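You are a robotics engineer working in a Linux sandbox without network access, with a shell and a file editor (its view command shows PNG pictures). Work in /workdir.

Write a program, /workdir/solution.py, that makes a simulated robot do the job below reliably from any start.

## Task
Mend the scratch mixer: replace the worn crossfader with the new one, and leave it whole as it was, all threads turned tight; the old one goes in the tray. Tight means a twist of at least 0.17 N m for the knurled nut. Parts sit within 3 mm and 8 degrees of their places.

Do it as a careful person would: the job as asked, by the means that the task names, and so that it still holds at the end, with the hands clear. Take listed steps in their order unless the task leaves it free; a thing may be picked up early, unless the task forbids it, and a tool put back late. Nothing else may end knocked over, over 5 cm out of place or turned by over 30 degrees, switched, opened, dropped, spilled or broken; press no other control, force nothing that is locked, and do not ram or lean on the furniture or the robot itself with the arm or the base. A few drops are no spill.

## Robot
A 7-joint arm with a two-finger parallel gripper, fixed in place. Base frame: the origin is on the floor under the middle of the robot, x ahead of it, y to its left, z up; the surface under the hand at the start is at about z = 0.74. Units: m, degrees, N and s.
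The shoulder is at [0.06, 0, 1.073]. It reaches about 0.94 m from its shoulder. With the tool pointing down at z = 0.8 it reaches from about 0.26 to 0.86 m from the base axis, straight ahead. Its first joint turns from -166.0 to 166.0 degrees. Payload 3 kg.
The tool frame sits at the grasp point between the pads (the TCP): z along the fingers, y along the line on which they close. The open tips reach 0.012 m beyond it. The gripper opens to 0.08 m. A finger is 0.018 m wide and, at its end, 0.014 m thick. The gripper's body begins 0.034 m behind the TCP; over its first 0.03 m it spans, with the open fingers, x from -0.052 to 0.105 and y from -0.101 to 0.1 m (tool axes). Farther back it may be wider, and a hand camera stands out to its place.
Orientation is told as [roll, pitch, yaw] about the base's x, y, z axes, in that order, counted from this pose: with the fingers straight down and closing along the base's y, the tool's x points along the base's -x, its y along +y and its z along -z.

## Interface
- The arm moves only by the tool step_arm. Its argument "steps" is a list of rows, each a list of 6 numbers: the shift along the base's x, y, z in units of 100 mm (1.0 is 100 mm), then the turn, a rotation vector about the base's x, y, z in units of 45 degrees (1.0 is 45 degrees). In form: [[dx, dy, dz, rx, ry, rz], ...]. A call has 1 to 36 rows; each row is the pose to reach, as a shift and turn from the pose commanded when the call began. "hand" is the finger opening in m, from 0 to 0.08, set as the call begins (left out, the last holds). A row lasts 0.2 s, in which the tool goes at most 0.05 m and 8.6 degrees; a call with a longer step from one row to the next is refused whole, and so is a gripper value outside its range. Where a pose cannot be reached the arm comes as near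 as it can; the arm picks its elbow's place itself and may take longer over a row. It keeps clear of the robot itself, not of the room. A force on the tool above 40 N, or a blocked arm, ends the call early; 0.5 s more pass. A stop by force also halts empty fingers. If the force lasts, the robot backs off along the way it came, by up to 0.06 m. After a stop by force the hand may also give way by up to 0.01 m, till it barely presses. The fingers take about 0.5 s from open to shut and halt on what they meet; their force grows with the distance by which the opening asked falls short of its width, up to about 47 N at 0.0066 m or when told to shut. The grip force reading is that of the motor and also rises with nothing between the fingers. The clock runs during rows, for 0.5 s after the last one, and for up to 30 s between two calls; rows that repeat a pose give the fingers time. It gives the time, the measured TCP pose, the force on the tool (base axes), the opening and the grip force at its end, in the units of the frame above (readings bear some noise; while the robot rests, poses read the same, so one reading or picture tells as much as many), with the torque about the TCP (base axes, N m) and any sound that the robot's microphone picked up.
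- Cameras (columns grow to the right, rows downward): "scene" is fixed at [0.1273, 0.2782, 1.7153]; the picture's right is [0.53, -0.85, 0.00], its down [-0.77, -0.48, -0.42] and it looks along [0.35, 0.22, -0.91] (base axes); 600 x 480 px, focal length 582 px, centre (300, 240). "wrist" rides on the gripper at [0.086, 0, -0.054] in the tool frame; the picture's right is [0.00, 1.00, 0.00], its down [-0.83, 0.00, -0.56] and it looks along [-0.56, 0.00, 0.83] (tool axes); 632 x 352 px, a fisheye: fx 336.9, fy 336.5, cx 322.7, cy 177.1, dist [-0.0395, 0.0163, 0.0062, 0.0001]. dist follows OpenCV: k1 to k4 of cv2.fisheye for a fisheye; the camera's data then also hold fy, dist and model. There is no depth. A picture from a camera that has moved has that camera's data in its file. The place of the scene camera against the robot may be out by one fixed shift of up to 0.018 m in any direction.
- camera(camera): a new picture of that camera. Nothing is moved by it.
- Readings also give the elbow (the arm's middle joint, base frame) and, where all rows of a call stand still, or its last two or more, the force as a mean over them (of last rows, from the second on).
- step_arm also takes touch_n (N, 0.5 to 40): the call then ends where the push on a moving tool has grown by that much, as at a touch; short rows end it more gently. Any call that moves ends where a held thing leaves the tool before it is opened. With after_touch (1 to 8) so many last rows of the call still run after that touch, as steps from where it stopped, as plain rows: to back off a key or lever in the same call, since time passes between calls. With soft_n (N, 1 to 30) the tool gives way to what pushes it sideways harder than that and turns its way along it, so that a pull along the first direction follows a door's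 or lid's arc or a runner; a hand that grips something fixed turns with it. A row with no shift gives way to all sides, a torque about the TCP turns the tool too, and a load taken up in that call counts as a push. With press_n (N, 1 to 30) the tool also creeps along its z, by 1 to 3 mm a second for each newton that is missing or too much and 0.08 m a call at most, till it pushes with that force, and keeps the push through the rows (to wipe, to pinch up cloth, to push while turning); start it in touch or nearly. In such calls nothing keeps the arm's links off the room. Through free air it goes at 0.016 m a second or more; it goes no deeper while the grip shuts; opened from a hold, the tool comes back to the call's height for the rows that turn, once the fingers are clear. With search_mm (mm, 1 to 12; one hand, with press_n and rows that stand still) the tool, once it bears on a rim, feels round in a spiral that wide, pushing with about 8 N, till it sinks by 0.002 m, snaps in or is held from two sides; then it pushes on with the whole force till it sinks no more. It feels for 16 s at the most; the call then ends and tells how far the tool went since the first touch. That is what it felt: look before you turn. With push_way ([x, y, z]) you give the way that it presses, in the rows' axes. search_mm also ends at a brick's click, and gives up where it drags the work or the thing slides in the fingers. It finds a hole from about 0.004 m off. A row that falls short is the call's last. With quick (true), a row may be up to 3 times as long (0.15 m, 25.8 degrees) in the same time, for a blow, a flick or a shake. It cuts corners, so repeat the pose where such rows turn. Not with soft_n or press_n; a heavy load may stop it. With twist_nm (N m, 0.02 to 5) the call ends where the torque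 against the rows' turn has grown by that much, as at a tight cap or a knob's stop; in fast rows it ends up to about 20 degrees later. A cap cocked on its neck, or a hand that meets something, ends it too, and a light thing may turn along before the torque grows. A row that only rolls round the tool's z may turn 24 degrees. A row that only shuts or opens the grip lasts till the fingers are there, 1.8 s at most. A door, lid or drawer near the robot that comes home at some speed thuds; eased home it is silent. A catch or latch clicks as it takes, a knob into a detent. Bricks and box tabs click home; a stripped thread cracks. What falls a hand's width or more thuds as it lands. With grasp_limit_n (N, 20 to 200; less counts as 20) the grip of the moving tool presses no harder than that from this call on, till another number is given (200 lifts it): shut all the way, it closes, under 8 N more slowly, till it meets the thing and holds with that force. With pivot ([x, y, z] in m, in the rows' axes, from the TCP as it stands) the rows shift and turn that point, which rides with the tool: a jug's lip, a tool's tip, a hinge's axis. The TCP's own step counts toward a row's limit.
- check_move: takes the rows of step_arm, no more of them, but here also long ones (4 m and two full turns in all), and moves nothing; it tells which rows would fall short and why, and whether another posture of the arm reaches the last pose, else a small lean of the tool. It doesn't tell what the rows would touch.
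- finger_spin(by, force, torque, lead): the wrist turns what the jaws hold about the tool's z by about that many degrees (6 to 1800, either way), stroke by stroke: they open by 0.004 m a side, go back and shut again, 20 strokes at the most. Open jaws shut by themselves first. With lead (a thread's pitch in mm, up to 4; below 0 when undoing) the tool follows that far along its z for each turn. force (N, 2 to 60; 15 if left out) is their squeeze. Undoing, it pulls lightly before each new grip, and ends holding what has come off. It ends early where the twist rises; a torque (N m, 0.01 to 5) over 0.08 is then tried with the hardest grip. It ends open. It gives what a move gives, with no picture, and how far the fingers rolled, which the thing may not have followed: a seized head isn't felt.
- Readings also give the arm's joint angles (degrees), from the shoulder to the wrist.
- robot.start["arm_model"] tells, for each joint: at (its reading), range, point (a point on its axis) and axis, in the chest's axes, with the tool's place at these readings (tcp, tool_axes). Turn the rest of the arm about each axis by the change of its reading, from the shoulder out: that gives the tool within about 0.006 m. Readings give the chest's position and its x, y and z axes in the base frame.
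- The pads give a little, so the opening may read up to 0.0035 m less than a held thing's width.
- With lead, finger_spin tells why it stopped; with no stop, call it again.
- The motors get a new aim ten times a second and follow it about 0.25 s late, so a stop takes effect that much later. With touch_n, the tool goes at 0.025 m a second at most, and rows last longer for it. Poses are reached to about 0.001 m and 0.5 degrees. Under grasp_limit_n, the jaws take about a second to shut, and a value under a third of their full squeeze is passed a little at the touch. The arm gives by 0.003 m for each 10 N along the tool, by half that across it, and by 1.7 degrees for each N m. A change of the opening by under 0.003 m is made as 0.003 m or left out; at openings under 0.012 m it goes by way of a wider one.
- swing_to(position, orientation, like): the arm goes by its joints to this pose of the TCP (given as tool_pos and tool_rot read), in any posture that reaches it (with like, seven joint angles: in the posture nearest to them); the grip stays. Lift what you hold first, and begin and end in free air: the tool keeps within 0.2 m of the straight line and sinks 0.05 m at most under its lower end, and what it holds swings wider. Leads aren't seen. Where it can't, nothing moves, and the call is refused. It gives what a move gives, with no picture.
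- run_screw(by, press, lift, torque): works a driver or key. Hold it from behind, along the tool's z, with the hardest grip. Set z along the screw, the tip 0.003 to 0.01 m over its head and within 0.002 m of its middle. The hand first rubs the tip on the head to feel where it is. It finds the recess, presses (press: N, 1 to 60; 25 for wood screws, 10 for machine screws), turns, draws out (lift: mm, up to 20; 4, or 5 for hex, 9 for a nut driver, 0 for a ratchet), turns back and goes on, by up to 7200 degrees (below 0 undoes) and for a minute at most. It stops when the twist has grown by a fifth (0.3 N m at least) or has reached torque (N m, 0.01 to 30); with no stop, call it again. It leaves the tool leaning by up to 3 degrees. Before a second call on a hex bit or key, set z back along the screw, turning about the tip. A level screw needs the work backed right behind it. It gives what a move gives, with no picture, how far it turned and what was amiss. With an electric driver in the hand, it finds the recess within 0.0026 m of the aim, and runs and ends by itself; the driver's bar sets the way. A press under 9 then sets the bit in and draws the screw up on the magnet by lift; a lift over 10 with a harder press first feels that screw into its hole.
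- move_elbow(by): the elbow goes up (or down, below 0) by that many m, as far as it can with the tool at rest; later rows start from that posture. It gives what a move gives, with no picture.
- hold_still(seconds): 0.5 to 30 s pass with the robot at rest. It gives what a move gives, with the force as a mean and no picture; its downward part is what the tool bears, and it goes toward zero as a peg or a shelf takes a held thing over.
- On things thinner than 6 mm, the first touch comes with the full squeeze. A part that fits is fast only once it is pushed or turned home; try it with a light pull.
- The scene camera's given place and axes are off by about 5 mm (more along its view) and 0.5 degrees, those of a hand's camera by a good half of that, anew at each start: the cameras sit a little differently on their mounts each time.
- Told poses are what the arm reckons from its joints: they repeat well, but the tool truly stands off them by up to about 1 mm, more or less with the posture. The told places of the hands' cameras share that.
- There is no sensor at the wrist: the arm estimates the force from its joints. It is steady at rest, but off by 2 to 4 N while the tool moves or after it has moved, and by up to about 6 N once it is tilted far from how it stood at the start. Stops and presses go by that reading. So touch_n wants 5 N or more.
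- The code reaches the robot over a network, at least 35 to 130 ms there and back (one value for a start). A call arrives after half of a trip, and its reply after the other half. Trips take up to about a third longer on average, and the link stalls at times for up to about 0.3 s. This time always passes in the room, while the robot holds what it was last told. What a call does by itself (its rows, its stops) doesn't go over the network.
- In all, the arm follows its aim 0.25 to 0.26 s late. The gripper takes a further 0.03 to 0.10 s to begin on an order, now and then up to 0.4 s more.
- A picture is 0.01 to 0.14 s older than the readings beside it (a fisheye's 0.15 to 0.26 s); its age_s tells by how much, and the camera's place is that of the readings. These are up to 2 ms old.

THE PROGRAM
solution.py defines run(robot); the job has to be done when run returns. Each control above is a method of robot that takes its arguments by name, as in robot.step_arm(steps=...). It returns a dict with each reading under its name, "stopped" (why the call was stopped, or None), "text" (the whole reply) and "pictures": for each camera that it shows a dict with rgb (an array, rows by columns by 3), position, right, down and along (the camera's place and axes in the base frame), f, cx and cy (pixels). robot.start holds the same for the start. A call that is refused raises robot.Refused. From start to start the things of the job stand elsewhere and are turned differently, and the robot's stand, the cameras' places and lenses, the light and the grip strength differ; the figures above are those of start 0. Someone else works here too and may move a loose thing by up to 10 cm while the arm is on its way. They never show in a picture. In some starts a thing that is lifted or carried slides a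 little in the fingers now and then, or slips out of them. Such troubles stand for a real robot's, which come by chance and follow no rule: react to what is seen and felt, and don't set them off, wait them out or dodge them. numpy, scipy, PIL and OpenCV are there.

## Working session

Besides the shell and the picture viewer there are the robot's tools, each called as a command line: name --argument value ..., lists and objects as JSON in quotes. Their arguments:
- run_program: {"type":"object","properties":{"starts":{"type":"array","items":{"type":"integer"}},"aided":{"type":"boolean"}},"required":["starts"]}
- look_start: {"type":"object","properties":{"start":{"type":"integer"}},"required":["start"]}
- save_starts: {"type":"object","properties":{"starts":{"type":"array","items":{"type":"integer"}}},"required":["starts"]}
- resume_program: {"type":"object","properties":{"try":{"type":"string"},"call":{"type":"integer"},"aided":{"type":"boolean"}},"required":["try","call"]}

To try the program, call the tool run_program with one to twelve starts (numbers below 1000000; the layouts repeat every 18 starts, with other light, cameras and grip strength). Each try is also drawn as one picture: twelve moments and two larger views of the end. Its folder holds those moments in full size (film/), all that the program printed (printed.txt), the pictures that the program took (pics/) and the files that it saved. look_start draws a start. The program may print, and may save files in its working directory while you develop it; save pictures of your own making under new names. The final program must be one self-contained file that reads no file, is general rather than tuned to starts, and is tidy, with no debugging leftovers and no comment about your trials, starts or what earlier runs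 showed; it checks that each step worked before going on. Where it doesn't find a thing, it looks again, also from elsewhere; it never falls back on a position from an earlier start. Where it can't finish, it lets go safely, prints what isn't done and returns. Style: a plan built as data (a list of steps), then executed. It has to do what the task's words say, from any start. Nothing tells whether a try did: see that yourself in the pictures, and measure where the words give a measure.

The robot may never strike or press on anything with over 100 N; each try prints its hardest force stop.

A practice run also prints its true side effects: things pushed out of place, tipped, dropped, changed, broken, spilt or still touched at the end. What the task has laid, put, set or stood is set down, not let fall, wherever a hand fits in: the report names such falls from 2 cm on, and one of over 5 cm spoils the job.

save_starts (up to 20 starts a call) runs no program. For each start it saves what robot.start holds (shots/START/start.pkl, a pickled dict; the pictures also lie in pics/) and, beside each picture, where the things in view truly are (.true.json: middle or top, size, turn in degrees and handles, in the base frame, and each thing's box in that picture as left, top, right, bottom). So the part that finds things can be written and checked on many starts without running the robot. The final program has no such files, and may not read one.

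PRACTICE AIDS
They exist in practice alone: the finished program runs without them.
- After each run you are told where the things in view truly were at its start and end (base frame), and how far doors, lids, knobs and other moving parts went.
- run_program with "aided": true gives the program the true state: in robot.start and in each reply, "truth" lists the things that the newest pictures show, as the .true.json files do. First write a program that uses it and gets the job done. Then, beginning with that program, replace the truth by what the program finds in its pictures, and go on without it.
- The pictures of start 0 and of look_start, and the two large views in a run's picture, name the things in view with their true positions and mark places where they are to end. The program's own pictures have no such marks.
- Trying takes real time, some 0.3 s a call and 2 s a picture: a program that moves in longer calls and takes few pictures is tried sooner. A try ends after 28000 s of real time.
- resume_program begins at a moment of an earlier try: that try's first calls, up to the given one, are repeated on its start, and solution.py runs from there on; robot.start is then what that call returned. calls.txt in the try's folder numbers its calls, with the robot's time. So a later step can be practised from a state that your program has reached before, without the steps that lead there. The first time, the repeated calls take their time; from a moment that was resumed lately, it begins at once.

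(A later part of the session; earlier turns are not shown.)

```bash
cd /workdir; cat src/e_arm* src/h_hand*
```

```text
# ------------------------------------------------------------------ moving

DOWN = turn(y=180)
MIDDLE_YAW = 45  # the middle of the last joint's range, counted from the outward direction
TWISTED, FLIPPED = 70, 110  # how far upper arm and forearm may wind before they are set anew
CRUISE_Z, SWING_Z = TABLE_Z + 0.125, TABLE_Z + 0.3
TOUCH = 7


class Setback(Exception):
    """Something did not work out; the step may work when it is begun afresh."""


def tool_at(place, yaw, lean=0.0):
    """A tool pose. A lean above 0 turns the camera upward, one below 0 toward the table."""
    return shift(*place) @ turn(z=yaw) @ DOWN @ turn(y=lean)


def wind_of(tool):
    """How far the last joint is from the middle of its range."""
    return wrap(bearing(tool[..., :3, 1]) - 90 - bearing(place_of(tool)) - MIDDLE_YAW)


def yaw_of(tool):
    """The tool's yaw as the last joint reaches it, not wrapped."""
    return bearing(place_of(tool)) + MIDDLE_YAW + wind_of(tool)


def path(start, goal, step, swing):
    """Poses from start to goal, about step and swing apart, bending round the robot's base."""
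    first, change = yaw_of(start), yaw_of(goal) - yaw_of(start)
    tilted = turn(z=-first) @ start
    tilt = turn_between(tilted, turn(z=-first - change) @ goal)
    way = place_of(goal) - place_of(start)
    count = max(np.linalg.norm(way) / step, (abs(change) + np.linalg.norm(tilt)) / swing)
    nearest, poses = min(0.38, radius_of(place_of(start)), radius_of(place_of(goal))), []
    for part in np.linspace(0, 1, int(count) + 2)[1:]:
        pose = turn(z=first + part * change) @ turn(*(part * tilt)) @ tilted
        pose[:3, 3] = place_of(start) + part * way
        pose[:2, 3] *= max(1.0, nearest / radius_of(place_of(pose)))
        poses.append(pose)
    return poses


def rows_for(start, poses):
    rows, before = [], np.zeros(3)
    for pose in poses:
        rotation = turn_between(start, pose)
        if np.linalg.norm(rotation - before) > 180:
            rotation -= 360 * unit(rotation)
        rows.append(np.r_[10 * (place_of(pose) - place_of(start)), rotation / 45].tolist())
        before = rotation
    return rows


class Arm:
    """The robot's controls in terms of tool poses.

    The aim is the pose last commanded; shunned are poses that have proved useless.
    The tool goes from place to place at the cruise level.
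    """

    def __init__(self, robot):
        self.robot = robot
        self.shoulder = np.add(robot.start["chest position"], robot.start["arm_model"]["point"][1])
        self.load, self.shunned, self.cruise = None, [], CRUISE_Z
        self.note(robot.start)

    def note(self, reply, aim=None):
        """Take in the readings, and notice if the load has gone."""
        roll, pitch, yaw = reply["tool_rot"]
        self.pose = shift(*reply["tool_pos"]) @ turn(z=yaw) @ turn(y=pitch) @ turn(x=roll) @ DOWN
        self.gap, self.text = reply["finger_gap"], reply["text"]
        self.reading = reply
        arrived = not reply["stopped"] and "out of reach" not in self.text
        self.aim = aim if arrived and aim is not None else self.pose
        if self.load and self.gap < self.load.grip.width - 0.004:
            raise Setback(f"the {self.unload().name} slipped out of the fingers")
        return arrived

    def unload(self):
        part, self.load = self.load, None
        part.pose = self.pose @ part.hold
        return part

    def follow(self, poses, **options):
        """Go through the poses; tells whether nothing cut the move short."""
        for first in range(0, len(poses), 36):
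            batch = poses[first:first + 36]
            reply = self.robot.step_arm(steps=rows_for(self.aim, batch), **options)
            if not self.note(reply, batch[-1]):
                return False
        return True

    def route(self, goal, step, swing):
        """The way to a pose over everything low, with a halt at each corner."""
        stops = [self.aim, at_least(self.aim, self.cruise), at_least(goal, self.cruise), goal]
        if apart(place_of(self.aim), place_of(goal)) < 0.015 \
                and np.linalg.norm(turn_between(self.aim, goal)) < 15:
            stops = [self.aim, goal]
        poses = []
        for start, end in zip(stops, stops[1:]):
            if not np.allclose(start, end):
                poses += path(start, end, step, swing) + [end]
        return poses or [goal]

    def strain(self, tools):
        """For each tool pose, a cost for being near the joints' ends or like a shunned pose."""
        places, wrists = place_of(tools), carried(tools, WRIST[None])[:, 0]
        outward = (tools[:, :2, 2] * unit(places[:, :2])).sum(1)
        bend = 80 * (radius_of(wrists) - 0.31) - np.degrees(np.arcsin(outward))
        wind = abs(wind_of(tools))
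        excesses = [40 * (np.linalg.norm(wrists - self.shoulder, axis=1) - 0.77),
                    12 * (0.45 - radius_of(wrists)), -bend / 12, (wind - 135) / 30]
        shunned = sum((apart(places, place_of(pose)) < 0.03)
                      & ((tools[:, :3, :3] * pose[:3, :3]).sum((1, 2)) > 2.8)
                      for pose in self.shunned)
        return np.maximum(excesses, 0).sum(0) + 0.5 * outward ** 2 + wind / 2000 + 2 * shunned

    def can_reach(self, goal):
        rows = rows_for(self.aim, self.route(goal, 0.15, 40))
        return "fall short" not in self.robot.check_move(steps=rows)["text"]

    def elbow_is_out(self):
        sideways = heading(bearing(apply(self.pose, WRIST) - self.shoulder) + 90)
        return abs((self.reading["elbow"] - self.shoulder) @ sideways) > 0.12

    def twisted(self):
        """The upper arm and the forearm can wind themselves round, till a joint is at its end."""
        first, _, third, _, fifth, *_ = self.reading["joint angles"]
        return (max(abs(first - bearing(place_of(self.pose))), abs(third)) > TWISTED
                or abs(fifth) > FLIPPED)

    def untwist(self):
        """Swing the arm into its plain posture, well above the table."""
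        ahead = bearing(place_of(self.pose))
        if not self.rise(max(SWING_Z - self.aim[2, 3], 0.005)):
            from_shoulder = nudged(shift(*self.shoulder), [0, 0, 0, *25 * heading(ahead - 90)])
            self.follow(path(self.aim, from_shoulder @ shift(*-self.shoulder) @ self.aim, 0.03, 8))
        self.follow(path(self.aim, tool_at(0.6 * heading(ahead) + SWING_Z * UP, ahead + MIDDLE_YAW),
                         0.03, 8))
        if self.pose[2, 3] > SWING_Z - 0.05:
            with contextlib.suppress(self.robot.Refused):
                self.note(self.robot.swing_to(
                    position=self.reading["tool_pos"], orientation=self.reading["tool_rot"],
                    like=[ahead, 10, 0, 115, 0, 55, -MIDDLE_YAW]))

    def head_for(self, goal, **options):
        step, swing = (0.03, 12) if self.load else (0.055, 18)
        arrived = self.follow(self.route(goal, step, swing), quick=True, **options)
        if self.reading["stopped"]:
            self.shunned.append(goal)
            raise Setback("the arm was stopped on its way")
        return arrived

    def travel(self, goal, **options):
        """Go to a pose in free air, and end there with the elbow up."""
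        arrived = self.head_for(goal, **options)
        if self.elbow_is_out():
            self.note(self.robot.move_elbow(by=0.3))
            arrived = self.head_for(goal)
        if self.twisted() and (not arrived or angle_between(goal[:3, 2], -UP) < 10):
            self.untwist()
            arrived = self.head_for(goal)
        if not arrived:
            self.shunned.append(goal)
            raise Setback("the arm did not get where it was sent")
        error = np.r_[place_of(self.pose) - place_of(goal), turn_between(goal, self.pose)]
        self.aim = nudged(goal, error / 2)

    def feel(self, goal, touch=TOUCH):
        """Go straight and slowly to a pose; tells whether something was met on the way."""
        start = self.aim
        if self.follow(path(start, goal, 0.003, 5), touch_n=touch):
            return False
        if "out of reach" in self.text:
            self.shunned.append(goal)
        elif "on the row's line" in self.text:
            way = unit(place_of(goal) - place_of(start))
            self.aim = shift(*way * (way @ (place_of(self.pose) - place_of(start)))) @ start
        return True

    def rise(self, by):
        goal = raised(self.aim, by)
        return self.follow(path(self.aim, goal, 0.015, 5) + [goal])

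    def press(self, force, **options):
        rows = rows_for(self.aim, [self.aim] * 5)
        self.note(self.robot.step_arm(steps=rows, press_n=force, push_way=[0, 0, -1], **options))

    def fingers(self, opening, force=200):
        self.follow([self.aim], hand=opening, grasp_limit_n=force)

    def roll(self, wind, opening, rise=0.0):
        """Set the fingers, then roll the tool to a wind."""
        goal = raised(spun(self.aim, wind - wind_of(self.aim)), rise)
        poses = [self.aim] + path(self.aim, goal, 0.01, 23.5)
        self.follow(poses, hand=opening, grasp_limit_n=200, quick=True)

    def takes_twist(self, torque):
        """Turn what is between the fingers slowly clockwise; tells whether it resists so much."""
        self.fingers(0)
        return not self.follow(path(self.aim, spun(self.aim, -45), 0.01, 3), twist_nm=torque)

    def picture(self, camera):
        return self.robot.camera(camera=camera)["pictures"][camera]


# ------------------------------------------------------------------ handling

HOVER = 0.055
ON_NUT = shift(z=NUT_HEIGHT)


def grasp(shop, part, grip):
    """Come down on a part and shut the fingers on it."""
    arm, tool = shop.arm, part.pose @ grip.frame
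    arm.travel(raised(tool, 0.035 if part.seated else HOVER), hand=grip.opening)
    if arm.feel(tool) and arm.pose[2, 3] > tool[2, 3] + 0.005:
        shop.note_snag()
        raise Setback(f"the fingers met something on their way to the {part.name}")
    arm.fingers(0, grip.force)
    if not -0.003 < arm.gap - grip.width < grip.play + 0.003:
        raise Setback(f"the fingers missed the {part.name}")
    x, _, z = place_of(inverse(arm.pose) @ tool)
    part.grip, part.hold, part.jams = grip, shift(x, 0, z) @ inverse(grip.frame), 0


def let_go(shop):
    part = shop.arm.unload()
    shop.arm.fingers(part.grip.opening)


def draw_up(shop, part, height, force):
    """Lift a gripped part by a height; one that resists with this force is left where it is."""
    arm, start = shop.arm, shop.arm.aim
    arm.load, seated, part.seated = part, part.seated, False
    if arm.feel(raised(start, height), force):
        arm.follow([start])
        let_go(shop)
        part.seated = seated
        raise Setback(f"the {part.name} is held fast")


def take(shop, part, grips, limit):
    """Lift a loose part with the handiest of the grips; tells whether one was handy enough."""
    arm = shop.arm
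    level = abs(part.rest_like(part.pose).tilt[2, 2]) > 0.99
    spins = range(0, 360, 20 if part.is_nut() else 180) if level else [0]
    choices = [(spin, grip) for spin in spins for grip in grips]
    tools = [part.pose @ turn(z=spin) @ grip.frame for spin, grip in choices]
    costs = shop.awkwardness(tools, [grip.opening for _, grip in choices], part)
    costs += [grip.cost + 3 * (spin == 180 and not part.is_nut()) for spin, grip in choices]
    index = shop.first_in_reach(tools, costs, limit)
    if index is None:
        arm.shunned += tools
        return False
    spin, grip = choices[index]
    part.pose = part.pose @ turn(z=spin)
    arm.travel(raised(tools[index], HOVER), hand=grip.opening)
    there = shop.lies_still(part)
    # A part that was found again where it had been missed may just be hidden from this side.
    found_again = part.misses_at(part.pose) > 0
    part.misses.append(place_of(part.pose))
    if not (there or found_again):
        raise Setback(f"the {part.name} is no longer where it was")
    grasp(shop, part, grip)
    if not (shop.see_hold(part, shop.look()) or found_again):
        raise Setback(f"the {part.name} is not rightly between the fingers")
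    draw_up(shop, part, 0.009, 15)
    part.misses.clear()
    arm.rise(HOVER - 0.009)
    return True


def apron(part, pose):
    """Points on the table under and closely around a part."""
    corners = part.shape.at(pose).corners
    middle = corners.mean(0)
    outward = unit((corners - middle) * [1, 1, 0])
    hull = cv2.convexHull(np.float32((corners + 0.015 * outward)[:, :2].copy()))[:, 0]
    grid = middle[:2] + 0.012 * (np.argwhere(np.ones((17, 17))) - 8)
    grid = grid[[cv2.pointPolygonTest(hull, tuple(point), False) >= 0 for point in grid]]
    return np.c_[grid, np.full(len(grid), TABLE_Z)]


def free_spot(shop, later=None):
    """The handiest pose for the load on the table; later is a grip that has to have room there."""
    part = shop.arm.load
    tilts = [(part.grip.down, range(0, 360, 15))]
    rests = np.array(resting_poses(part.shape, tilts, (0, 0), TABLE_Z))
    around = apply(part.hold @ inverse(rests[0]), apron(part, rests[0]))
    places, margins = shop.bench.places()
    radii, way = radius_of(places), apart(places, place_of(shop.mixer))
    costs = 0.7 * way + 25 * np.maximum(0.07 + np.abs(part.shape.corners).max() - margins, 0)
    usable = (radii > 0.4) & (radii < 0.76) & (way < 0.6) & (costs < 1.5)
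    poses = np.array([shift(*place) @ rests for place in places[usable]]).reshape(-1, 4, 4)
    tools = poses @ inverse(part.hold)
    costs = np.repeat(costs[usable], len(rests))
    costs += shop.awkwardness(tools, part.grip.opening, more=around)
    if later is not None:
        tools = poses @ later.frame
        costs += shop.awkwardness(tools, later.opening)
    return poses[shop.first_in_reach(tools, costs)]


def spot_on_nut(shop, nuts):
    """The best of the nuts as a stand for the fader in the hand, and the fader's pose on it."""
    part, choices, costs = shop.arm.load, [], []
    for nut in nuts:
        poses = np.array([shift(*place_of(nut.pose)) @ turn(z=yaw) @ ON_NUT
                          for yaw in range(0, 360, 10)])
        choices += [(nut, pose) for pose in poses]
        costs += list(shop.awkwardness(poses @ inverse(part.hold), part.grip.opening, nut)
                      + shop.arm.strain(poses @ part.top_grip.frame))
    return choices[shop.first_in_reach([pose @ inverse(part.hold) for _, pose in choices], costs)]


def spot_in_tray(shop):
    """The load's pose in the tray; for a far tray the hand leans outward."""
    part, tray = shop.arm.load, shop.parts["tray"]
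    sideways = heading(bearing(place_of(tray.pose)) + 90)
    choices = [(x, y, lean, yaw) for x in (-0.02, -0.01, 0, 0.01, 0.02) for y in (-0.015, 0, 0.015)
               for lean in (0, 6, 12, 18) for yaw in range(0, 360, 15)]
    tools = np.array([shift(*apply(tray.pose, (x, y, 0))) @ turn(*-lean * sideways)
                      @ tool_at((0, 0, 0), yaw) for x, y, lean, yaw in choices])
    tips = underside(part.grip.opening)
    points = carried(tools, np.vstack([part.shape.at(part.hold).corners, tips[tips[:, 2] > -0.01]]))
    tools[:, 2, 3] += TABLE_Z + TRAY_FLOOR - points[..., 2].min(1)
    extent = abs(apply(inverse(tray.pose), points)[..., :2]).max(1)
    costs = (shop.awkwardness(tools, part.grip.opening, tray) + np.abs(choices) @ [4, 6, 0.03, 0]
             + 200 * np.maximum(extent - [0.055, 0.040], 0).sum(1))
    return tools[shop.first_in_reach(tools, costs)] @ part.hold


def set_down(shop, pose, on_table=True):
    """Lower the load till it bears, let go and draw back."""
    arm, part = shop.arm, shop.arm.load
    view = shop.look(raised(pose @ inverse(part.hold), HOVER))
    ground = apron(part, pose)
    covered = (view.sample(view.match("table"), view.project(ground)[None]) < 0.15).mean()
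    if covered < 0.15 or not on_table:
        tool = pose @ inverse(part.hold)
        arm.travel(raised(tool, 0.025))
        arm.feel(raised(tool, -0.009))
    height = (arm.pose @ part.hold)[2, 3] - pose[2, 3]
    if height > 0.006 and on_table:
        shop.bench.block(ground)
    if not -0.004 < height <= 0.006:
        raise Setback(f"the {part.name} does not come to rest where it is meant to")
    let_go(shop)
    part.pose = raised(part.pose, -height)
    arm.rise(HOVER)


def park(shop):
    """Put the load by, with room for what comes next, and see how it stands there.

    The new fader would topple on its pins, so a nut serves as its stand.
    """
    part, fader = shop.arm.load, shop.parts["new fader"]
    if part.needs_stand() and part.grip.down is UPRIGHT and shop.stands():
        nut, _ = spot_on_nut(shop, shop.stands())
        shop.locate(nut)
        if not nut.upright():
            raise Setback(f"the {nut.name} is no use as a stand")
        set_down(shop, spot_on_nut(shop, [nut])[1], on_table=False)
    else:
        later = part.rest_like(part.grip.down).tipping or part.top_grip
        if part.is_nut() and later is part.top_grip and not (fader.seated or fader.upright()):
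            later = fader.rests[-1].tipping
            later = later._replace(frame=ON_NUT @ turn(z=-90) @ later.frame)
        set_down(shop, free_spot(shop, later))
    if not shop.shows(shop.look(), part):
        shop.locate(part)
```

```bash
cd /workdir; cat src/i_job* src/f_parts*
```

```text
# ------------------------------------------------------------------ work on the mixer

STROKE = 125  # a stroke of the wrist goes this far to either side of its middle
STROKES = 10  # enough for the length of a stud's thread
PITCH, THREAD = 0.0008, 0.005  # of the studs, and how far a nut travels on them
NUT_FREE, NUT_LIGHT, NUT_FIRM = 0.033, 0.022, 0.016  # openings of the fingers
TIGHT = 0.3  # N m; well over what the task asks, as the arm's sense of twist is rough


def twirl(shop, nut, way, squeeze, strokes):
    """Turn the nut between the fingers stroke by stroke: way 1 undoes it, way -1 does it up."""
    arm, lowest = shop.arm, (shop.seat_of(nut) @ nut.top_grip.frame)[2, 3]
    for _ in range(strokes):
        arm.roll(-way * STROKE, NUT_FREE)
        level = np.clip(arm.aim[2, 3] + way * PITCH * STROKE / 180, lowest, lowest + THREAD)
        arm.roll(way * STROKE, squeeze, level - arm.aim[2, 3])
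    arm.roll(0, NUT_FREE)


def unseat(shop, part):
    """Take a part off the mixer."""
    arm = shop.arm
    if not shop.on_seat(part):
        raise Setback(f"the {part.name} is not on its seat")
    grasp(shop, part, part.top_grip)
    if part.is_nut():
        twirl(shop, part, 1, NUT_FIRM, STROKES)
        arm.fingers(0, part.grip.force)
    draw_up(shop, part, part.fit.entry + 0.008, part.fit.push + 5)


def insert(shop, part):
    """Bring the load down on its seat, feel it in and push it home."""
    arm = shop.arm
    shop.over_seat(part)
    if not part.held_well():
        raise Setback(f"the {part.name} has slid in the fingers")
    tool = shop.seat_of(part) @ inverse(part.hold)
    thread = THREAD if part.is_nut() else 0.0

    def height():
        return arm.pose[2, 3] - tool[2, 3] - thread

    arm.travel(raised(tool, part.fit.entry + 0.008))
    arm.feel(raised(tool, -0.005))
    if height() > 0.002:
        arm.press(part.fit.push, search_mm=3)
    if height() > 0.003 and "heard: snap" not in arm.text:
        part.jams += 1
        raise Setback(f"the {part.name} does not go onto its seat")
    if not part.is_nut():
        arm.press(part.fit.push)


def run_down(shop, nut):
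    """Spin the nut in the fingers down its thread with a light grip."""
    shop.arm.roll(-STROKE, NUT_LIGHT)
    shop.arm.unload()
    nut.seated = True
    twirl(shop, nut, -1, NUT_LIGHT, STROKES - 1)


def tighten(shop, nut):
    """Turn a nut that is down with a firm grip, then feel that it takes the twist."""
    arm = shop.arm
    nut.pose = shop.seat_of(nut)
    grasp(shop, nut, nut.top_grip)
    for strokes in 3, 1, 1, 1, 1, 1:
        twirl(shop, nut, -1, NUT_FIRM, strokes)
        if arm.takes_twist(TIGHT):
            arm.fingers(nut.top_grip.opening)
            return
    raise Setback(f"the {nut.name} does not get tight")


def check_seat(shop, part):
    shop.arm.rise(0.03)
    if shop.standoff(part, shop.over_seat(part)) > 0.002:
        view = shop.look(shop.mixer @ tool_at((0, 0, 0.13), 100))
        shop.track_mixer(view)
        if shop.standoff(part, view) > 0.002:
            raise Setback(f"the {part.name} is not home")


# ------------------------------------------------------------------ the steps of the job

def survey(shop):
    wide = shop.map_bench(shop.calibrate([shop.find_mixer()]))[:2]

    def sighted(part):
        return [sighting for view in wide
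                for sighting in shop.sightings(part, view, place_of(shop.mixer), 0.45)]

    holder = shop.parts["holder"]
    if shop.shows(wide[0], holder, sighted(holder)):
        shop.bench.forget(holder.placed())
    for part in shop.parts["tray"], shop.parts["new fader"]:
        part.pose = max(sighted(part), key=score_of, default=(0, None))[1]
        shop.locate(part)
        shop.bench.forget(part.placed())
    shop.bench.note_strangers()


def pick_up(shop, part, leeway=1.0):
    """Get a part into the hand from wherever it is.

    One that lies is taken so as to tip it, unless that is more awkward than the leeway.
    """
    if shop.arm.load is part:
        return
    if not part.seated:
        shop.locate(part)
    shop.allow_headroom()
    if part.seated:
        unseat(shop, part)
        return
    rest = part.rest_like(part.pose)
    if rest.tipping and take(shop, part, [rest.tipping], leeway):
        return
    if not take(shop, part, [form for grip in rest.grips for form in variants(grip)], 9 * BUMP):
        part.misses.append(place_of(part.pose))
        raise Setback(f"the hand has no room at the {part.name}")


def set_aside(shop, part):
    for leeway in 1.0, 2.5, BUMP, 2 * BUMP:
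        if part.needs_stand() and shop.arm.load is not part and not shop.stands():
            set_aside(shop, shop.parts["right nut"])
        pick_up(shop, part, leeway)
        park(shop)
        if part.upright():
            return
    raise Setback(f"the {part.name} does not stay upright")


def scrap(shop, part):
    if not (part.seated or shop.arm.load) and shop.in_tray(part):
        return
    pick_up(shop, part, leeway=0)
    shop.locate(shop.parts["tray"])
    set_down(shop, spot_in_tray(shop), on_table=False)
    if not shop.in_tray(part):
        raise Setback(f"the {part.name} is not in the tray")


def fit(shop, part):
    pick_up(shop, part)
    if not part.held_well():
        set_aside(shop, part)
        pick_up(shop, part)
    insert(shop, part)
    if part.is_nut():
        run_down(shop, part)
        check_seat(shop, part)
        tighten(shop, part)
    else:
        let_go(shop)
        part.seated = True
    check_seat(shop, part)


def stand_clear(shop):
    shop.arm.travel(overview(bearing(place_of(shop.mixer))))


PLAN = [
    ("find the mixer, the tray and the new fader", survey),
    ("pull off the cap", set_aside, "cap"),
    ("undo the right nut", set_aside, "right nut"),
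    ("stand the new fader up", set_aside, "new fader"),
    ("undo the left nut", set_aside, "left nut"),
    ("lift off the cover", set_aside, "cover"),
    ("put the worn fader in the tray", scrap, "worn fader"),
    ("plug in the new fader", fit, "new fader"),
    ("put the cover back", fit, "cover"),
    ("do the left nut up tight", fit, "left nut"),
    ("do the right nut up tight", fit, "right nut"),
    ("push the cap on", fit, "cap"),
    ("take the hand away", stand_clear),
]
ATTEMPTS = 14


def withdraw(arm):
    """Get up from the work; fingers that carry nothing let go first."""
    if not arm.load and arm.gap < 0.077:
        arm.fingers(min(arm.gap + 0.016, 0.08))
    arm.rise(max(arm.cruise - arm.aim[2, 3], 0.005))


def attempt(shop, title, action, *names):
    """Carry out one step, beginning afresh after a setback; tells whether it is done."""
    for count in range(ATTEMPTS):
        try:
            if count:
                withdraw(shop.arm)
            action(shop, *[shop.parts[name] for name in names])
            return True
        except (Setback, shop.arm.robot.Refused) as trouble:
            print(f"{title}: {trouble}")
    return False


def give_up(shop):
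    withdraw(shop.arm)
    if shop.arm.load:
        set_down(shop, free_spot(shop))
        withdraw(shop.arm)


def run(robot):
    shop = Workshop(robot)
    for index, step in enumerate(PLAN):
        if not attempt(shop, *step):
            attempt(shop, "let go", give_up)
            print("Not done:", "; ".join(title for title, *_ in PLAN[index:]))
            return
    print("Done: the new fader is in, the mixer is whole and the worn fader is in the tray.")


# ------------------------------------------------------------------ the things of the job

UPRIGHT, LEANING, ON_SIDE, ON_TOP = np.eye(4), turn(x=47), turn(x=90), turn(x=180)
ON_END, ON_STAND = ON_SIDE @ turn(z=90), shift(z=0.005)
HALF_TURN, FULL_TURN = range(0, 180, 20), range(0, 360, 20)

# A grip: the tool's pose in the part's frame, the part's width, the opening before, the force,
# the tilt in which the part is put down with it, a cost that ranks it among the others,
# and how much wider the part may prove to be.
Grip = namedtuple("Grip", "frame width opening force down cost play", defaults=[0.0])
# A rest: a tilt, the turns in which it looks unlike, the grips from above that move the part,
# and the leaning grip that tips it toward standing upright.
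Rest = namedtuple("Rest", "tilt yaws grips tipping")
# A fit: the part's pose on the mixer, how far above that it first meets it, and its push.
Fit = namedtuple("Fit", "seat entry push")


def grip_on(down, y, z, yaw, width, lean=0, force=25):
    """A grip, given in millimetres from the origin of the part as it is put down."""
    frame = inverse(down) @ tool_at((0, y / 1000, z / 1000), yaw, lean)
    return Grip(frame, width / 1000, min(width + 21, 80) / 1000, force, down, 0.003 * width)


def second_best(grip, cost=1.5, **changes):
    return grip._replace(cost=grip.cost + cost, **changes)


def off_middle(grips, by):
    """The grips moved toward either end of the part."""
    return [second_best(grip, frame=shift(x / 1000) @ grip.frame)
            for grip in grips for x in (-by, by)]


def variants(grip):
    """A grip from above and, for a part that is hemmed in, narrow, shallow and leaning forms."""
    narrow = second_best(grip, opening=min(grip.opening, grip.width + grip.play + 0.01))
    forms = [grip, narrow, second_best(narrow, frame=grip.frame @ shift(z=-0.006))]
    for way in -1, 1:
        for aside, cost in (0.002, BUMP), (0.006, BUMP + 1.5):
            lean = shift(-aside * way, 0, 0.003) @ turn(y=30 * way) @ shift(z=-0.006)
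            forms.append(second_best(narrow, cost, frame=grip.frame @ lean))
    return forms


def both_ways(down, y, z, yaw, width):
    return [grip_on(down, y, z, yaw + half, width) for half in (0, 180)]


def any_way(down, y, z):
    """Grips from all sides on a nut or a cap that lies at a wall; it turns as the fingers shut."""
    return [second_best(grip_on(down, y, z, yaw, 14), 2.5, opening=0.04, play=0.014)
            for yaw in range(0, 360, 15)]


def fader_rests():
    tipping = grip_on(UPRIGHT, 6, 11, -90, 73.5, lean=-38)
    by_edges = off_middle(both_ways(LEANING, -5, 9, 0, 24), 19)
    across = [grip._replace(opening=0.04) for grip in both_ways(ON_SIDE, -7, 15, 0, 13.5)]
    return [Rest(ON_STAND, HALF_TURN, [grip_on(UPRIGHT, 0, 14, 180, 21.5, force=45)], None),
            Rest(LEANING, FULL_TURN, by_edges + both_ways(LEANING, -5, 9, 90, 73.5), tipping),
            Rest(ON_SIDE, FULL_TURN, across + both_ways(ON_SIDE, -7, 8, 90, 73.5), tipping)]


def nut_rests():
    return [Rest(UPRIGHT, [0], [grip_on(UPRIGHT, 0, 16, 180, 24)], None),
            Rest(LEANING, FULL_TURN, both_ways(LEANING, -7, 11, 90, 24) + any_way(LEANING, -6, 9),
                 grip_on(UPRIGHT, 0, 16, -90, 24, lean=-15)),
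            Rest(ON_SIDE, FULL_TURN, both_ways(ON_SIDE, -10, 3, 90, 24) + any_way(ON_SIDE, -9, 3),
                 grip_on(UPRIGHT, 6.5, 17.5, -90, 24, lean=-34)),
            Rest(ON_TOP, [0], both_ways(ON_TOP, 0, 0, 90, 24),
                 grip_on(ON_SIDE, 3.5, 5.5, -90, 24, lean=-34))]


def cap_rests():
    upright = [grip_on(UPRIGHT, 0, 14, 90, 14.7, force=35),
               second_best(grip_on(UPRIGHT, 0, 14, 180, 23.5))]
    return [Rest(UPRIGHT, HALF_TURN, upright + any_way(UPRIGHT, 0, 14), None),
            Rest(ON_SIDE, FULL_TURN, both_ways(ON_SIDE, -6, 5, 90, 14.7) + any_way(ON_SIDE, -7, 5),
                 grip_on(UPRIGHT, 6.5, 17.5, -90, 14.7, lean=-34)),
            Rest(ON_END, FULL_TURN, both_ways(ON_END, -8, 7, 90, 23.5) + any_way(ON_END, -8, 7),
                 grip_on(turn(z=90), 11, 17.5, -90, 23.5, lean=-34))]


def cover_rests():
    """It may be canted on something else. One that has rolled over is righted by way of its end."""
    def lying(tilt, yaws, grips, tipping=None):
        return Rest(tilt, yaws, grips + off_middle(grips, 40), tipping)

    canted = [lying(turn(x=25 * side), HALF_TURN,
                    both_ways(turn(x=25 * side), -3.8 * side, 12, 0, 42)) for side in (-1, 1)]
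    return [lying(UPRIGHT, HALF_TURN, [grip_on(UPRIGHT, 0, 15, 180, 39.5)]), *canted,
            lying(ON_TOP, HALF_TURN, [grip_on(ON_TOP, 0, -3, 180, 39.5)],
                  grip_on(ON_END, 0, 50, -90, 39.5, lean=-45, force=45)),
            lying(ON_SIDE, FULL_TURN, both_ways(ON_SIDE, -9, 12, 0, 17.5),
                  grip_on(shift(0.009) @ turn(y=-90), 10, 52, -90, 17.5, lean=-45, force=45)),
            Rest(ON_END, FULL_TURN, both_ways(ON_END, -9, 53, 90, 39.5),
                 grip_on(turn(z=90), 50, 18, 90, 39.5, lean=45, force=45))]


class Part:
    """A thing, the ways in which it can rest (upright first), and what is known of it.

    It is seated on the mixer, or held (hold is its pose in the tool frame), or loose at pose.
    A close look has to score more than sure to count as a sight of it. Misses are the places
    where the hand has reached for it in vain; jams count the vain tries to seat it in one grip.
    """

    def __init__(self, name, shape, colour, rests, fit=None, seated=True, sure=0.53):
        self.name, self.shape, self.colour, self.rests = name, shape, colour, rests
        self.fit, self.seated, self.sure = fit, seated, sure
        self.top_grip = rests[0].grips[0] if fit else None
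        self.pose = self.hold = self.grip = None
        self.misses, self.jams = [], 0

    def placed(self):
        return self.shape.at(self.pose)

    def is_nut(self):
        return self.name.endswith("nut")

    def needs_stand(self):
        return self.name == "new fader"

    def misses_at(self, pose):
        return sum(apart(place_of(pose), place) < 0.015 for place in self.misses)

    def may_be_at(self, pose):
        """After two misses, whatever is seen at a place is taken for something else."""
        return self.misses_at(pose) < 2

    def rest_like(self, pose):
        return max(self.rests, key=lambda rest: rest.tilt[2, :3] @ pose[2, :3])

    def upright(self):
        return self.pose[2, 2] > 0.9

    def held_well(self):
        """Tells whether it sits in the fingers as it has to for going onto the mixer."""
        slide = self.hold @ self.top_grip.frame
        return (self.grip is self.top_grip and np.linalg.norm(place_of(slide)) < 0.006
                and angle_between(slide[:3, 2], UP) < 8 and self.jams < 3)


def make_parts():
    fader_fit = Fit(shift(z=MIXER_TOP), 0.010, 26)
    parts = [
        Part("cap", draw_cap(), "grey", cap_rests(), Fit(shift(z=0.075), 0.010, 15)),
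        Part("cover", draw_cover(), "red", cover_rests(), Fit(shift(z=MIXER_TOP), 0.028, 8)),
        Part("worn fader", draw_fader("rust", "any"), "rust", fader_rests(), fader_fit, sure=0.42),
        Part("new fader", draw_fader("steel", "board"), "grey", fader_rests(), fader_fit,
             seated=False),
        Part("tray", draw_tray(), "yellow", [Rest(UPRIGHT, HALF_TURN, [], None)],
             seated=False, sure=0.35),
        Part("holder", draw_holder(), "wood", [Rest(UPRIGHT, HALF_TURN, [], None)], seated=False),
    ]
    parts += [Part(f"{side} nut", draw_nut(), "grey", nut_rests(),
                   Fit(shift(x, 0, COVER_TOP), 0.010, 6))
              for side, x in (("left", -0.051), ("right", 0.051))]
    return {part.name: part for part in parts}
```

```bash
cd /workdir; cat src/a_head* src/c_eye*
```

```text
"""Replace the worn crossfader of a scratch mixer and put the mixer together again.

Things are found by fitting models of them to the pictures. The job is the list PLAN at the
end of the file; every step looks first, checks its own result and is tried again if need be.
Lengths are in metres and angles in degrees, except in the part drawings (millimetres).
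A pose is a 4 x 4 matrix in the base frame.
"""
import contextlib
import copy
from collections import namedtuple

import cv2
import numpy as np
from scipy import ndimage
from scipy.spatial.transform import Rotation

TABLE_Z = 0.74
UP = np.array([0.0, 0.0, 1.0])


# ------------------------------------------------------------------ poses

def shift(x=0.0, y=0.0, z=0.0):
    pose = np.eye(4)
    pose[:3, 3] = x, y, z
    return pose


def turn(x=0.0, y=0.0, z=0.0):
    """The pose that turns by this rotation vector."""
    pose = np.eye(4)
    pose[:3, :3] = Rotation.from_rotvec([x, y, z], degrees=True).as_matrix()
    return pose


def inverse(pose):
    return np.linalg.inv(pose)


def apply(pose, points):
    return np.asarray(points) @ pose[:3, :3].T + pose[:3, 3]


def place_of(pose):
    return pose[..., :3, 3].copy()


def turn_between(first, second):
    """The rotation vector, in base axes, that takes the first pose's axes to the second's."""
    return Rotation.from_matrix(second[:3, :3] @ first[:3, :3].T).as_rotvec(degrees=True)


def angle_between(first, second):
    return np.degrees(np.arccos(np.clip(np.dot(unit(first), unit(second)), -1, 1)))


def nudged(pose, change):
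    """The pose shifted and turned about its own origin, both in base axes."""
    result = turn(*change[3:]) @ pose
    result[:3, 3] = pose[:3, 3] + change[:3]
    return result


def unit(vectors):
    vectors = np.asarray(vectors, float)
    return vectors / np.maximum(np.linalg.norm(vectors, axis=-1, keepdims=True), 1e-12)


def bearing(vector):
    return np.degrees(np.arctan2(vector[..., 1], vector[..., 0]))


def heading(angle):
    return np.array([np.cos(np.radians(angle)), np.sin(np.radians(angle)), 0.0])


def wrap(angle, period=360.0):
    return (angle + period / 2) % period - period / 2


def apart(first, second):
    """The level distance between two places."""
    return np.linalg.norm(np.asarray(first)[..., :2] - np.asarray(second)[..., :2], axis=-1)


def radius_of(place):
    return apart(place, (0, 0))


def raised(pose, by):
    return shift(z=by) @ pose


def at_least(pose, level):
    return raised(pose, max(0.0, level - pose[2, 3]))


def spun(pose, angle):
    """The pose turned about the upright through its own origin."""
    return nudged(pose, [0, 0, 0, 0, 0, angle])


# ------------------------------------------------------------------ seeing

# Log colours are told as lightness, greenness and warmth, counted from those of the table.
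TONES = np.array([[1 / 3, 1 / 3, 1 / 3], [-0.5, 1.0, -0.5], [1.0, 0.0, -1.0]], np.float32)
SOFTNESS = np.array([0.3, 0.04, 0.1], np.float32)
EDGE_WEIGHTS = np.array([1.0, 2.5, 0.8], np.float32)
COLOURS = {
    "table": ((-9.0, -0.055, -0.25), (9.0, 0.075, 0.28)),
    "grey": ((-1.0, -0.22, -0.25), (9.0, -0.05, 0.3)),
    "black": ((-9.0, -0.24, -0.45), (-0.3, -0.04, 0.25)),
    "red": ((-9.0, -1.2, 0.3), (9.0, -0.27, 1.6)),
    "rust": ((-9.0, -0.25, 0.15), (0.2, 0.0, 0.85)),
    "board": ((-9.0, 0.07, -0.9), (9.0, 1.0, 0.3)),
    "gold": ((-9.0, -0.05, 0.35), (9.0, 1.0, 2.5)),
    "yellow": ((-9.0, 0.02, 0.75), (9.0, 0.9, 2.5)),
    "wood": ((-0.9, -0.14, 0.3), (9.0, 0.02, 0.8)),
}
# What a loose part can lie on, by its colour: table, tray, spare part holder, mixer and cover.
GROUNDS = {"table": 0.0, "yellow": TRAY_FLOOR, "wood": HOLDER_TOP, "black": MIXER_TOP,
           "red": COVER_TOP}
UNSEEN = 0.4


class View:
    """One picture with its camera. The screen is whatever stands in front: fingers, a load."""

    def __init__(self, picture, trim=np.eye(4), screen=None):
        self.told = np.eye(4)
        self.told[:3] = np.column_stack(
            [picture[key] for key in ("right", "down", "along", "position")])
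        self.set_trim(trim)
        self.focal = np.array([picture["f"], picture.get("fy", picture["f"])])
        self.centre = np.array([picture["cx"], picture["cy"]])
        self.bend = picture["dist"] if picture.get("model") == "fisheye" else None
        self.screen = screen
        self.rgb = np.asarray(picture["rgb"], np.float32) + 2
        self.size = np.array(self.rgb.shape[1::-1])
        tones = np.log(cv2.GaussianBlur(self.rgb, (0, 0), 1.2)) @ TONES.T
        some = tones[::4, ::4].reshape(-1, 3)
        greenish = some[(abs(some[:, 1] - 0.16) < 0.08) & (abs(some[:, 2] - 0.15) < 0.35)]
        table = np.median(greenish, 0) if len(greenish) > 200 else [4.3, 0.14, 0.15]
        self.tones = tones - np.float32(table)
        self.matches = {}

    def set_trim(self, trim):
        self.pose = self.told @ trim
        self.eye = place_of(self.pose)

    def behind(self, shape):
        """The same picture, with one more thing in the way."""
        view = copy.copy(self)
        view.screen, view.matches = Shape.join(self.screen, shape), {}
        return view

    def among(self, things):
        """The same picture, in which these known things pass for table."""
        plain = self.match("table")
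        for corners, colour in zip(things.solids(), things.colours):
            as_expected = self.match(colour) if colour in GROUNDS else UNSEEN
            plain = np.maximum(plain, np.float32(as_expected) * self.outline([corners]))
        view = copy.copy(self)
        view.matches = {**self.matches, "table": plain}
        return view

    def bent(self, angle):
        square = angle * angle
        k1, k2, k3, k4 = self.bend
        return 1 + square * (k1 + square * (k2 + square * (k3 + square * k4)))

    def project(self, points):
        local = (np.asarray(points) - self.eye) @ self.pose[:3, :3]
        if self.bend is None:
            return local[..., :2] / np.maximum(local[..., 2:], 1e-6) * self.focal + self.centre
        radius = np.maximum(np.hypot(local[..., :1], local[..., 1:2]), 1e-12)
        angle = np.arctan2(radius, local[..., 2:])
        return local[..., :2] * angle * self.bent(angle) / radius * self.focal + self.centre

    def rays(self, pixels):
        flat = (np.asarray(pixels) - self.centre) / self.focal
        depth = np.ones_like(flat[..., :1])
        if self.bend is not None:
            angle = radius = np.maximum(np.hypot(flat[..., :1], flat[..., 1:]), 1e-12)
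            for _ in range(4):
                angle = radius / self.bent(angle)
            flat, depth = flat / radius * np.sin(angle), np.cos(angle)
        return unit(np.concatenate([flat, depth], -1)) @ self.pose[:3, :3].T

    def on_level(self, pixels, level):
        rays = self.rays(pixels)
        return self.eye + rays * (level - self.eye[2]) / np.minimum(rays[..., 2:], -1e-3)

    def inside(self, pixels, margin=2):
        return ((pixels >= margin) & (pixels <= self.size - 1 - margin)).all(-1)

    def outline(self, solids):
        """The pixels that the solids cover."""
        mask = np.zeros(self.size[::-1], np.uint8)
        for corners in solids:
            between = [corners + part * (np.roll(corners, step, 0) - corners)
                       for part in (0, 0.25, 0.5, 0.75) for step in (1, len(corners) // 2)]
            pixels = np.clip(self.project(np.vstack(between)), -2000, 2000)
            cv2.fillConvexPoly(mask, cv2.convexHull(np.int32(pixels.round())), 1)
        return mask > 0

    def hidden(self):
        if "hidden" not in self.matches:
            self.matches["hidden"] = self.outline(self.screen.solids() if self.screen else [])
        return self.matches["hidden"]

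    def match(self, colour):
        """For each pixel, from 0 to 1, how well it has this colour."""
        if colour not in self.matches:
            low, high = np.float32(COLOURS[colour])
            depth = np.minimum(self.tones - low, high - self.tones) / SOFTNESS
            agreement = np.clip(depth + 0.5, 0, 1)
            self.matches[colour] = agreement[..., 0] * agreement[..., 1] * agreement[..., 2]
            self.matches[colour][self.hidden()] = UNSEEN
        return self.matches[colour]

    def sample(self, image, pixels, outside=UNSEEN):
        """The image's values at a two-dimensional array of pixels."""
        return cv2.remap(image, np.float32(pixels), None, cv2.INTER_LINEAR,
                         borderMode=cv2.BORDER_CONSTANT, borderValue=outside)


def pixel_grid(corner, counts, stride):
    columns, rows = np.meshgrid(np.arange(counts[0]), np.arange(counts[1]))
    return corner + stride * np.stack([columns, rows], -1)


def colour_search(view, shape, pose, reach):
    """Slide a shape by up to reach to where the colours fit best; gives the score and pose."""
    placed = shape.at(pose)
    middle = placed.middle()
    pixels = view.project(placed.corners)
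    low, high = pixels.min(0), pixels.max(0)
    stride = max(1.0, np.sqrt(np.prod(high - low)) / 26)
    corner, counts = low - 3 * stride, np.int32((high - low) / stride) + 8
    rays = view.rays(pixel_grid(corner, counts, stride)).reshape(-1, 3)
    distance, solid = placed.cast(view.eye, rays)
    covered = np.isfinite(distance).reshape(counts[::-1])
    # Steel looks grey only where it faces up; its sides mirror what is around.
    tops = np.array([corners[:, 2].max() for corners in placed.solids()])[solid]
    on_top = view.eye[2] + np.minimum(distance, 9) * rays[:, 2] > tops - 0.002
    colours = placed.colours[solid]
    colours = np.where(colours == "steel", np.where(on_top, "grey", "any"), colours)
    colours = np.where(covered, colours.reshape(covered.shape), "any")
    around = ndimage.binary_dilation(covered, iterations=3) & ~covered
    slack = int(reach * view.focal[0] / np.linalg.norm(middle - view.eye) / stride)
    window = pixel_grid(corner - slack * stride, counts + 2 * slack, stride)

    def agreement(colour, mask):
        seen = view.sample(view.match(colour), window)
        return cv2.matchTemplate(seen, np.float32(mask), cv2.TM_CCORR) / mask.sum()

    masks = {colour: colours == colour for colour in set(colours.flat) - {"any"}}
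    if not masks:
        return 0.0, pose
    weights = {colour: np.sqrt(mask.sum()) for colour, mask in masks.items()}
    within = sum(weights[colour] * agreement(colour, mask) for colour, mask in masks.items())
    scores = within / sum(weights.values()) * (0.2 + 0.8 * agreement("table", around))
    row, column = np.unravel_index(scores.argmax(), scores.shape)
    pixel = view.project(middle) + stride * (np.array([column, row]) - slack)
    return max(float(scores.max()), 0.0), shift(*(view.on_level(pixel, middle[2]) - middle)) @ pose


def likely_places(view, colour, size, level, near, reach, allowed):
    """Places around near where a patch of this colour and size lies by itself."""
    cell = size / 8
    steps = np.arange(-reach - size, reach + size, cell)
    points = np.stack(np.broadcast_arrays(near[0] + steps[:, None], near[1] + steps, level), -1)
    pixels = view.project(points)
    plain = view.sample(view.match("table"), pixels)
    patch = ndimage.gaussian_filter(view.sample(view.match(colour), pixels, 0.0) * (1 - plain), 1.5)
    wide, narrow = (width ** 2 * ndimage.uniform_filter(plain, width) for width in (17, 11))
    scores = np.sqrt(abs(patch)) * ((wide - narrow) / (17 ** 2 - 11 ** 2)) ** 2
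    scores *= (patch > 0.08) & (apart(points, near) < reach) & allowed(points)
    scores[view.sample(np.float32(view.hidden()), pixels, 1.0) > 0] = 0
    peaks = (scores == ndimage.maximum_filter(scores, 7)) & (scores > 0.02)
    return points[peaks][np.argsort(-scores[peaks])[:5]]


def edge_profiles(view, placed, width):
    """The visible edge points, their normals in the picture, and the edge strength across."""
    offsets = placed.points - view.eye
    rays, distance = unit(offsets), np.linalg.norm(offsets, axis=1)
    tangents, faces, others = placed.directions.transpose(1, 0, 2)
    front, other_front = (rays * faces).sum(1) < 0, (rays * others).sum(1) < 0
    rounded = (faces * others).sum(1) > 0.85
    pixels = view.project(placed.points)
    along = view.project(placed.points + 0.001 * tangents) - pixels
    chosen = np.flatnonzero(np.where(rounded, front != other_front, front | other_front)
                            & view.inside(pixels, 5)
                            & (np.linalg.norm(np.cross(rays, tangents), axis=1) > 0.25))
    blockers = placed if view.screen is None else Shape.join(placed, view.screen)
    chosen = chosen[blockers.cast(view.eye, rays[chosen])[0] > distance[chosen] - 0.0005]
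    pixels, along = pixels[chosen], unit(along[chosen])
    normals = along[:, ::-1] * [1, -1]
    outward = view.project(placed.points[chosen] + 0.001 * faces[chosen]) - pixels
    normals *= np.where((normals * outward).sum(1, keepdims=True) < 0, -1, 1)
    steps = np.arange(-width - 1, width + 1.01, 0.5)
    if not len(chosen):
        return chosen, normals, steps[2:-2], np.zeros((0, len(steps) - 4))
    grid = pixels[:, None] + steps[:, None] * normals[:, None]
    strips = sum(cv2.remap(view.rgb, np.float32(grid + side * along[:, None]), None,
                           cv2.INTER_CUBIC, borderMode=cv2.BORDER_REPLICATE)
                 for side in (-2, -1, 0, 1, 2)) / 5
    slopes = (strips[:, 4:] + strips[:, 3:-1] - strips[:, 1:-3] - strips[:, :-4]) / 2
    slopes = slopes / (strips.mean(1, keepdims=True) + 15) @ TONES.T * EDGE_WEIGHTS
    contrasts = placed.contrasts[chosen, None]
    strength = np.where(contrasts == 0, np.linalg.norm(slopes, axis=2),
                        np.maximum(-contrasts * slopes[..., 0], 0))
    return chosen, normals, steps[2:-2], strength


def edge_peaks(steps, strength):
    """Where each profile has an edge, and how much each edge counts (0 to 1)."""
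    before, here, after = strength[:, :-2], strength[:, 1:-1], strength[:, 2:]
    is_peak = (here >= before) & (here > after)
    places = steps[1:-1] + 0.25 * (before - after) / np.minimum(before - 2 * here + after, -1e-9)
    floor = np.maximum(0.07, 2.0 * np.percentile(strength, 25, axis=1, keepdims=True))
    return np.where(is_peak, places, 0), is_peak * here ** 3 / (here ** 3 + floor ** 3)


def edge_fit(views, shape, pose, freedom, spreads=(6, 4, 2, 1, 0.7), axes=np.eye(3), trim=None):
    """Pull a shape onto the edges in the views, and with them the camera's trim if given.

    Freedom tells how far the pose may be off along and about the axes. Gives the
    pose, the share of the visible edges that the pictures bear out, and the trim.
    """
    leeway = np.r_[freedom, [0.003] * 3 + [0.25] * 3 if trim is not None else np.zeros(6)]
    free = np.flatnonzero(leeway)
    state, support = np.zeros(12), 0.0

    def unpack(values):
        moved = nudged(pose, np.r_[axes @ values[:3], axes @ values[3:6]])
        return moved, None if trim is None else nudged(trim, values[6:])

    def seen_at(view, points, values):
        moved, trimmed = unpack(values)
        if trim is not None:
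            view.set_trim(trimmed)
        return view.project(apply(moved, points))

    for spread in spreads:
        slopes, places, weights = [], [], []
        for view in views:
            seen_at(view, shape.points[:1], state)
            placed = shape.at(unpack(state)[0])
            chosen, normals, steps, strength = edge_profiles(view, placed, 4 + 2 * int(spread))
            probes = [seen_at(view, shape.points[chosen], state + 0.01 * leeway * np.eye(12)[i])
                      for i in free]
            base = seen_at(view, shape.points[chosen], state)
            slopes.append(100 * ((np.array(probes) - base) * normals).sum(2).T)
            peak_places, peak_weights = edge_peaks(steps, strength)
            places.append(peak_places)
            weights.append(peak_weights)
        slopes, places, weights = np.vstack(slopes), np.vstack(places), np.vstack(weights)
        if len(slopes) < 12:
            return pose, 0.0, trim
        step = np.zeros(len(free))
        for _ in range(8):
            pull = weights * np.exp(-0.5 * ((places - (slopes @ step)[:, None]) / spread) ** 2)
            pull /= (pull.sum(1, keepdims=True) + 0.15) * (2 * spread) ** 2
            step = np.linalg.solve(slopes.T * pull.sum(1) @ slopes + np.eye(len(free)),
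                                   slopes.T @ (pull * places).sum(1) - state[free] / leeway[free])
        state[free] += step * leeway[free]
        misses = places - (slopes @ step)[:, None]
        support = float((weights * np.exp(-0.5 * (misses / 1.2) ** 2)).max(1).mean())
    fitted, trimmed = unpack(state)
    return fitted, support, trimmed


FLAT, ASKEW = (0.01, 0.01, 0, 0, 0, 5), (0.01, 0.01, 0.006, 8, 8, 5)


def score_of(found):
    return found[0]


def support_of(fit):
    return fit[1]


def recognise(view, shape, guesses, reach, freedom=FLAT):
    """The best pose within reach of the guesses, with a score from 0 to 1."""
    guesses = [pose for pose in guesses
               if view.inside(view.project(apply(pose, shape.middle())), -20)]
    rough = sorted((colour_search(view, shape, pose, reach) for pose in guesses),
                   key=score_of, reverse=True)
    best = (0.0, None)
    for score, pose in rough[:4]:
        if score > max(0.15, 0.7 * rough[0][0]):
            pose = max((colour_search(view, shape, spun(pose, angle), reach / 4)
                        for angle in (0, -4, 4, -8, 8)), key=score_of)[1]
            pose, support, _ = edge_fit([view], shape, pose, freedom)
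            score = support * colour_search(view, shape, pose, 0)[0] ** 0.5
            best = max(best, (score, pose), key=score_of)
    return best


def propped(view, shape, pose):
    """The score and pose of a thing that seems to be at this pose but lies on something else."""
    best = (0.0, pose)
    for _ in range(3):
        before, pose = best
        sight = view.eye - apply(pose, shape.middle())
        guesses = [shift(*height * sight / sight[2]) @ pose @ turn(*tilt)
                   for height in (0.005, 0.015)
                   for tilt in ((0, 0), (15, 0), (-15, 0), (0, 10), (0, -10))]
        best = max([best] + [recognise(view, shape, [guess], 0.015, ASKEW) for guess in guesses],
                   key=score_of)
        if score_of(best) < before + 0.02:
            break
    return best


def resting_poses(shape, rests, place, level):
    """Poses of a shape over a place; a rest is a tilt and the turns in which it looks unlike.

    A shift in the tilt tells how far the shape's foot stays above the level.
    """
    poses = []
    for tilt, yaws, *_ in rests:
        for yaw in yaws:
            placed = shape.at(turn(z=yaw) @ tilt)
            x, y = np.asarray(place)[:2] - placed.middle()[:2]
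            poses.append(shift(x, y, level + tilt[2, 3] - placed.foot()) @ turn(z=yaw) @ tilt)
    return poses


def hunt(view, shape, rests, colour, level, near, reach, allowed=lambda places: True):
    """Look for a thing that rests in any way within reach of near; gives (score, pose) pairs."""
    extent = np.sort(np.ptp(shape.corners, axis=0))
    size = (extent[2] + extent[1]) / 2
    middle, found = level + extent[0] / 2, []
    for place in likely_places(view, colour, size, middle, near, reach, allowed):
        guesses = [resting_poses(shape, [rest], place, level) for rest in rests]
        found.append(max((recognise(view, shape, poses, size / 2) for poses in guesses),
                         key=score_of))
    return [(score, pose) for score, pose in found if pose is not None]
```

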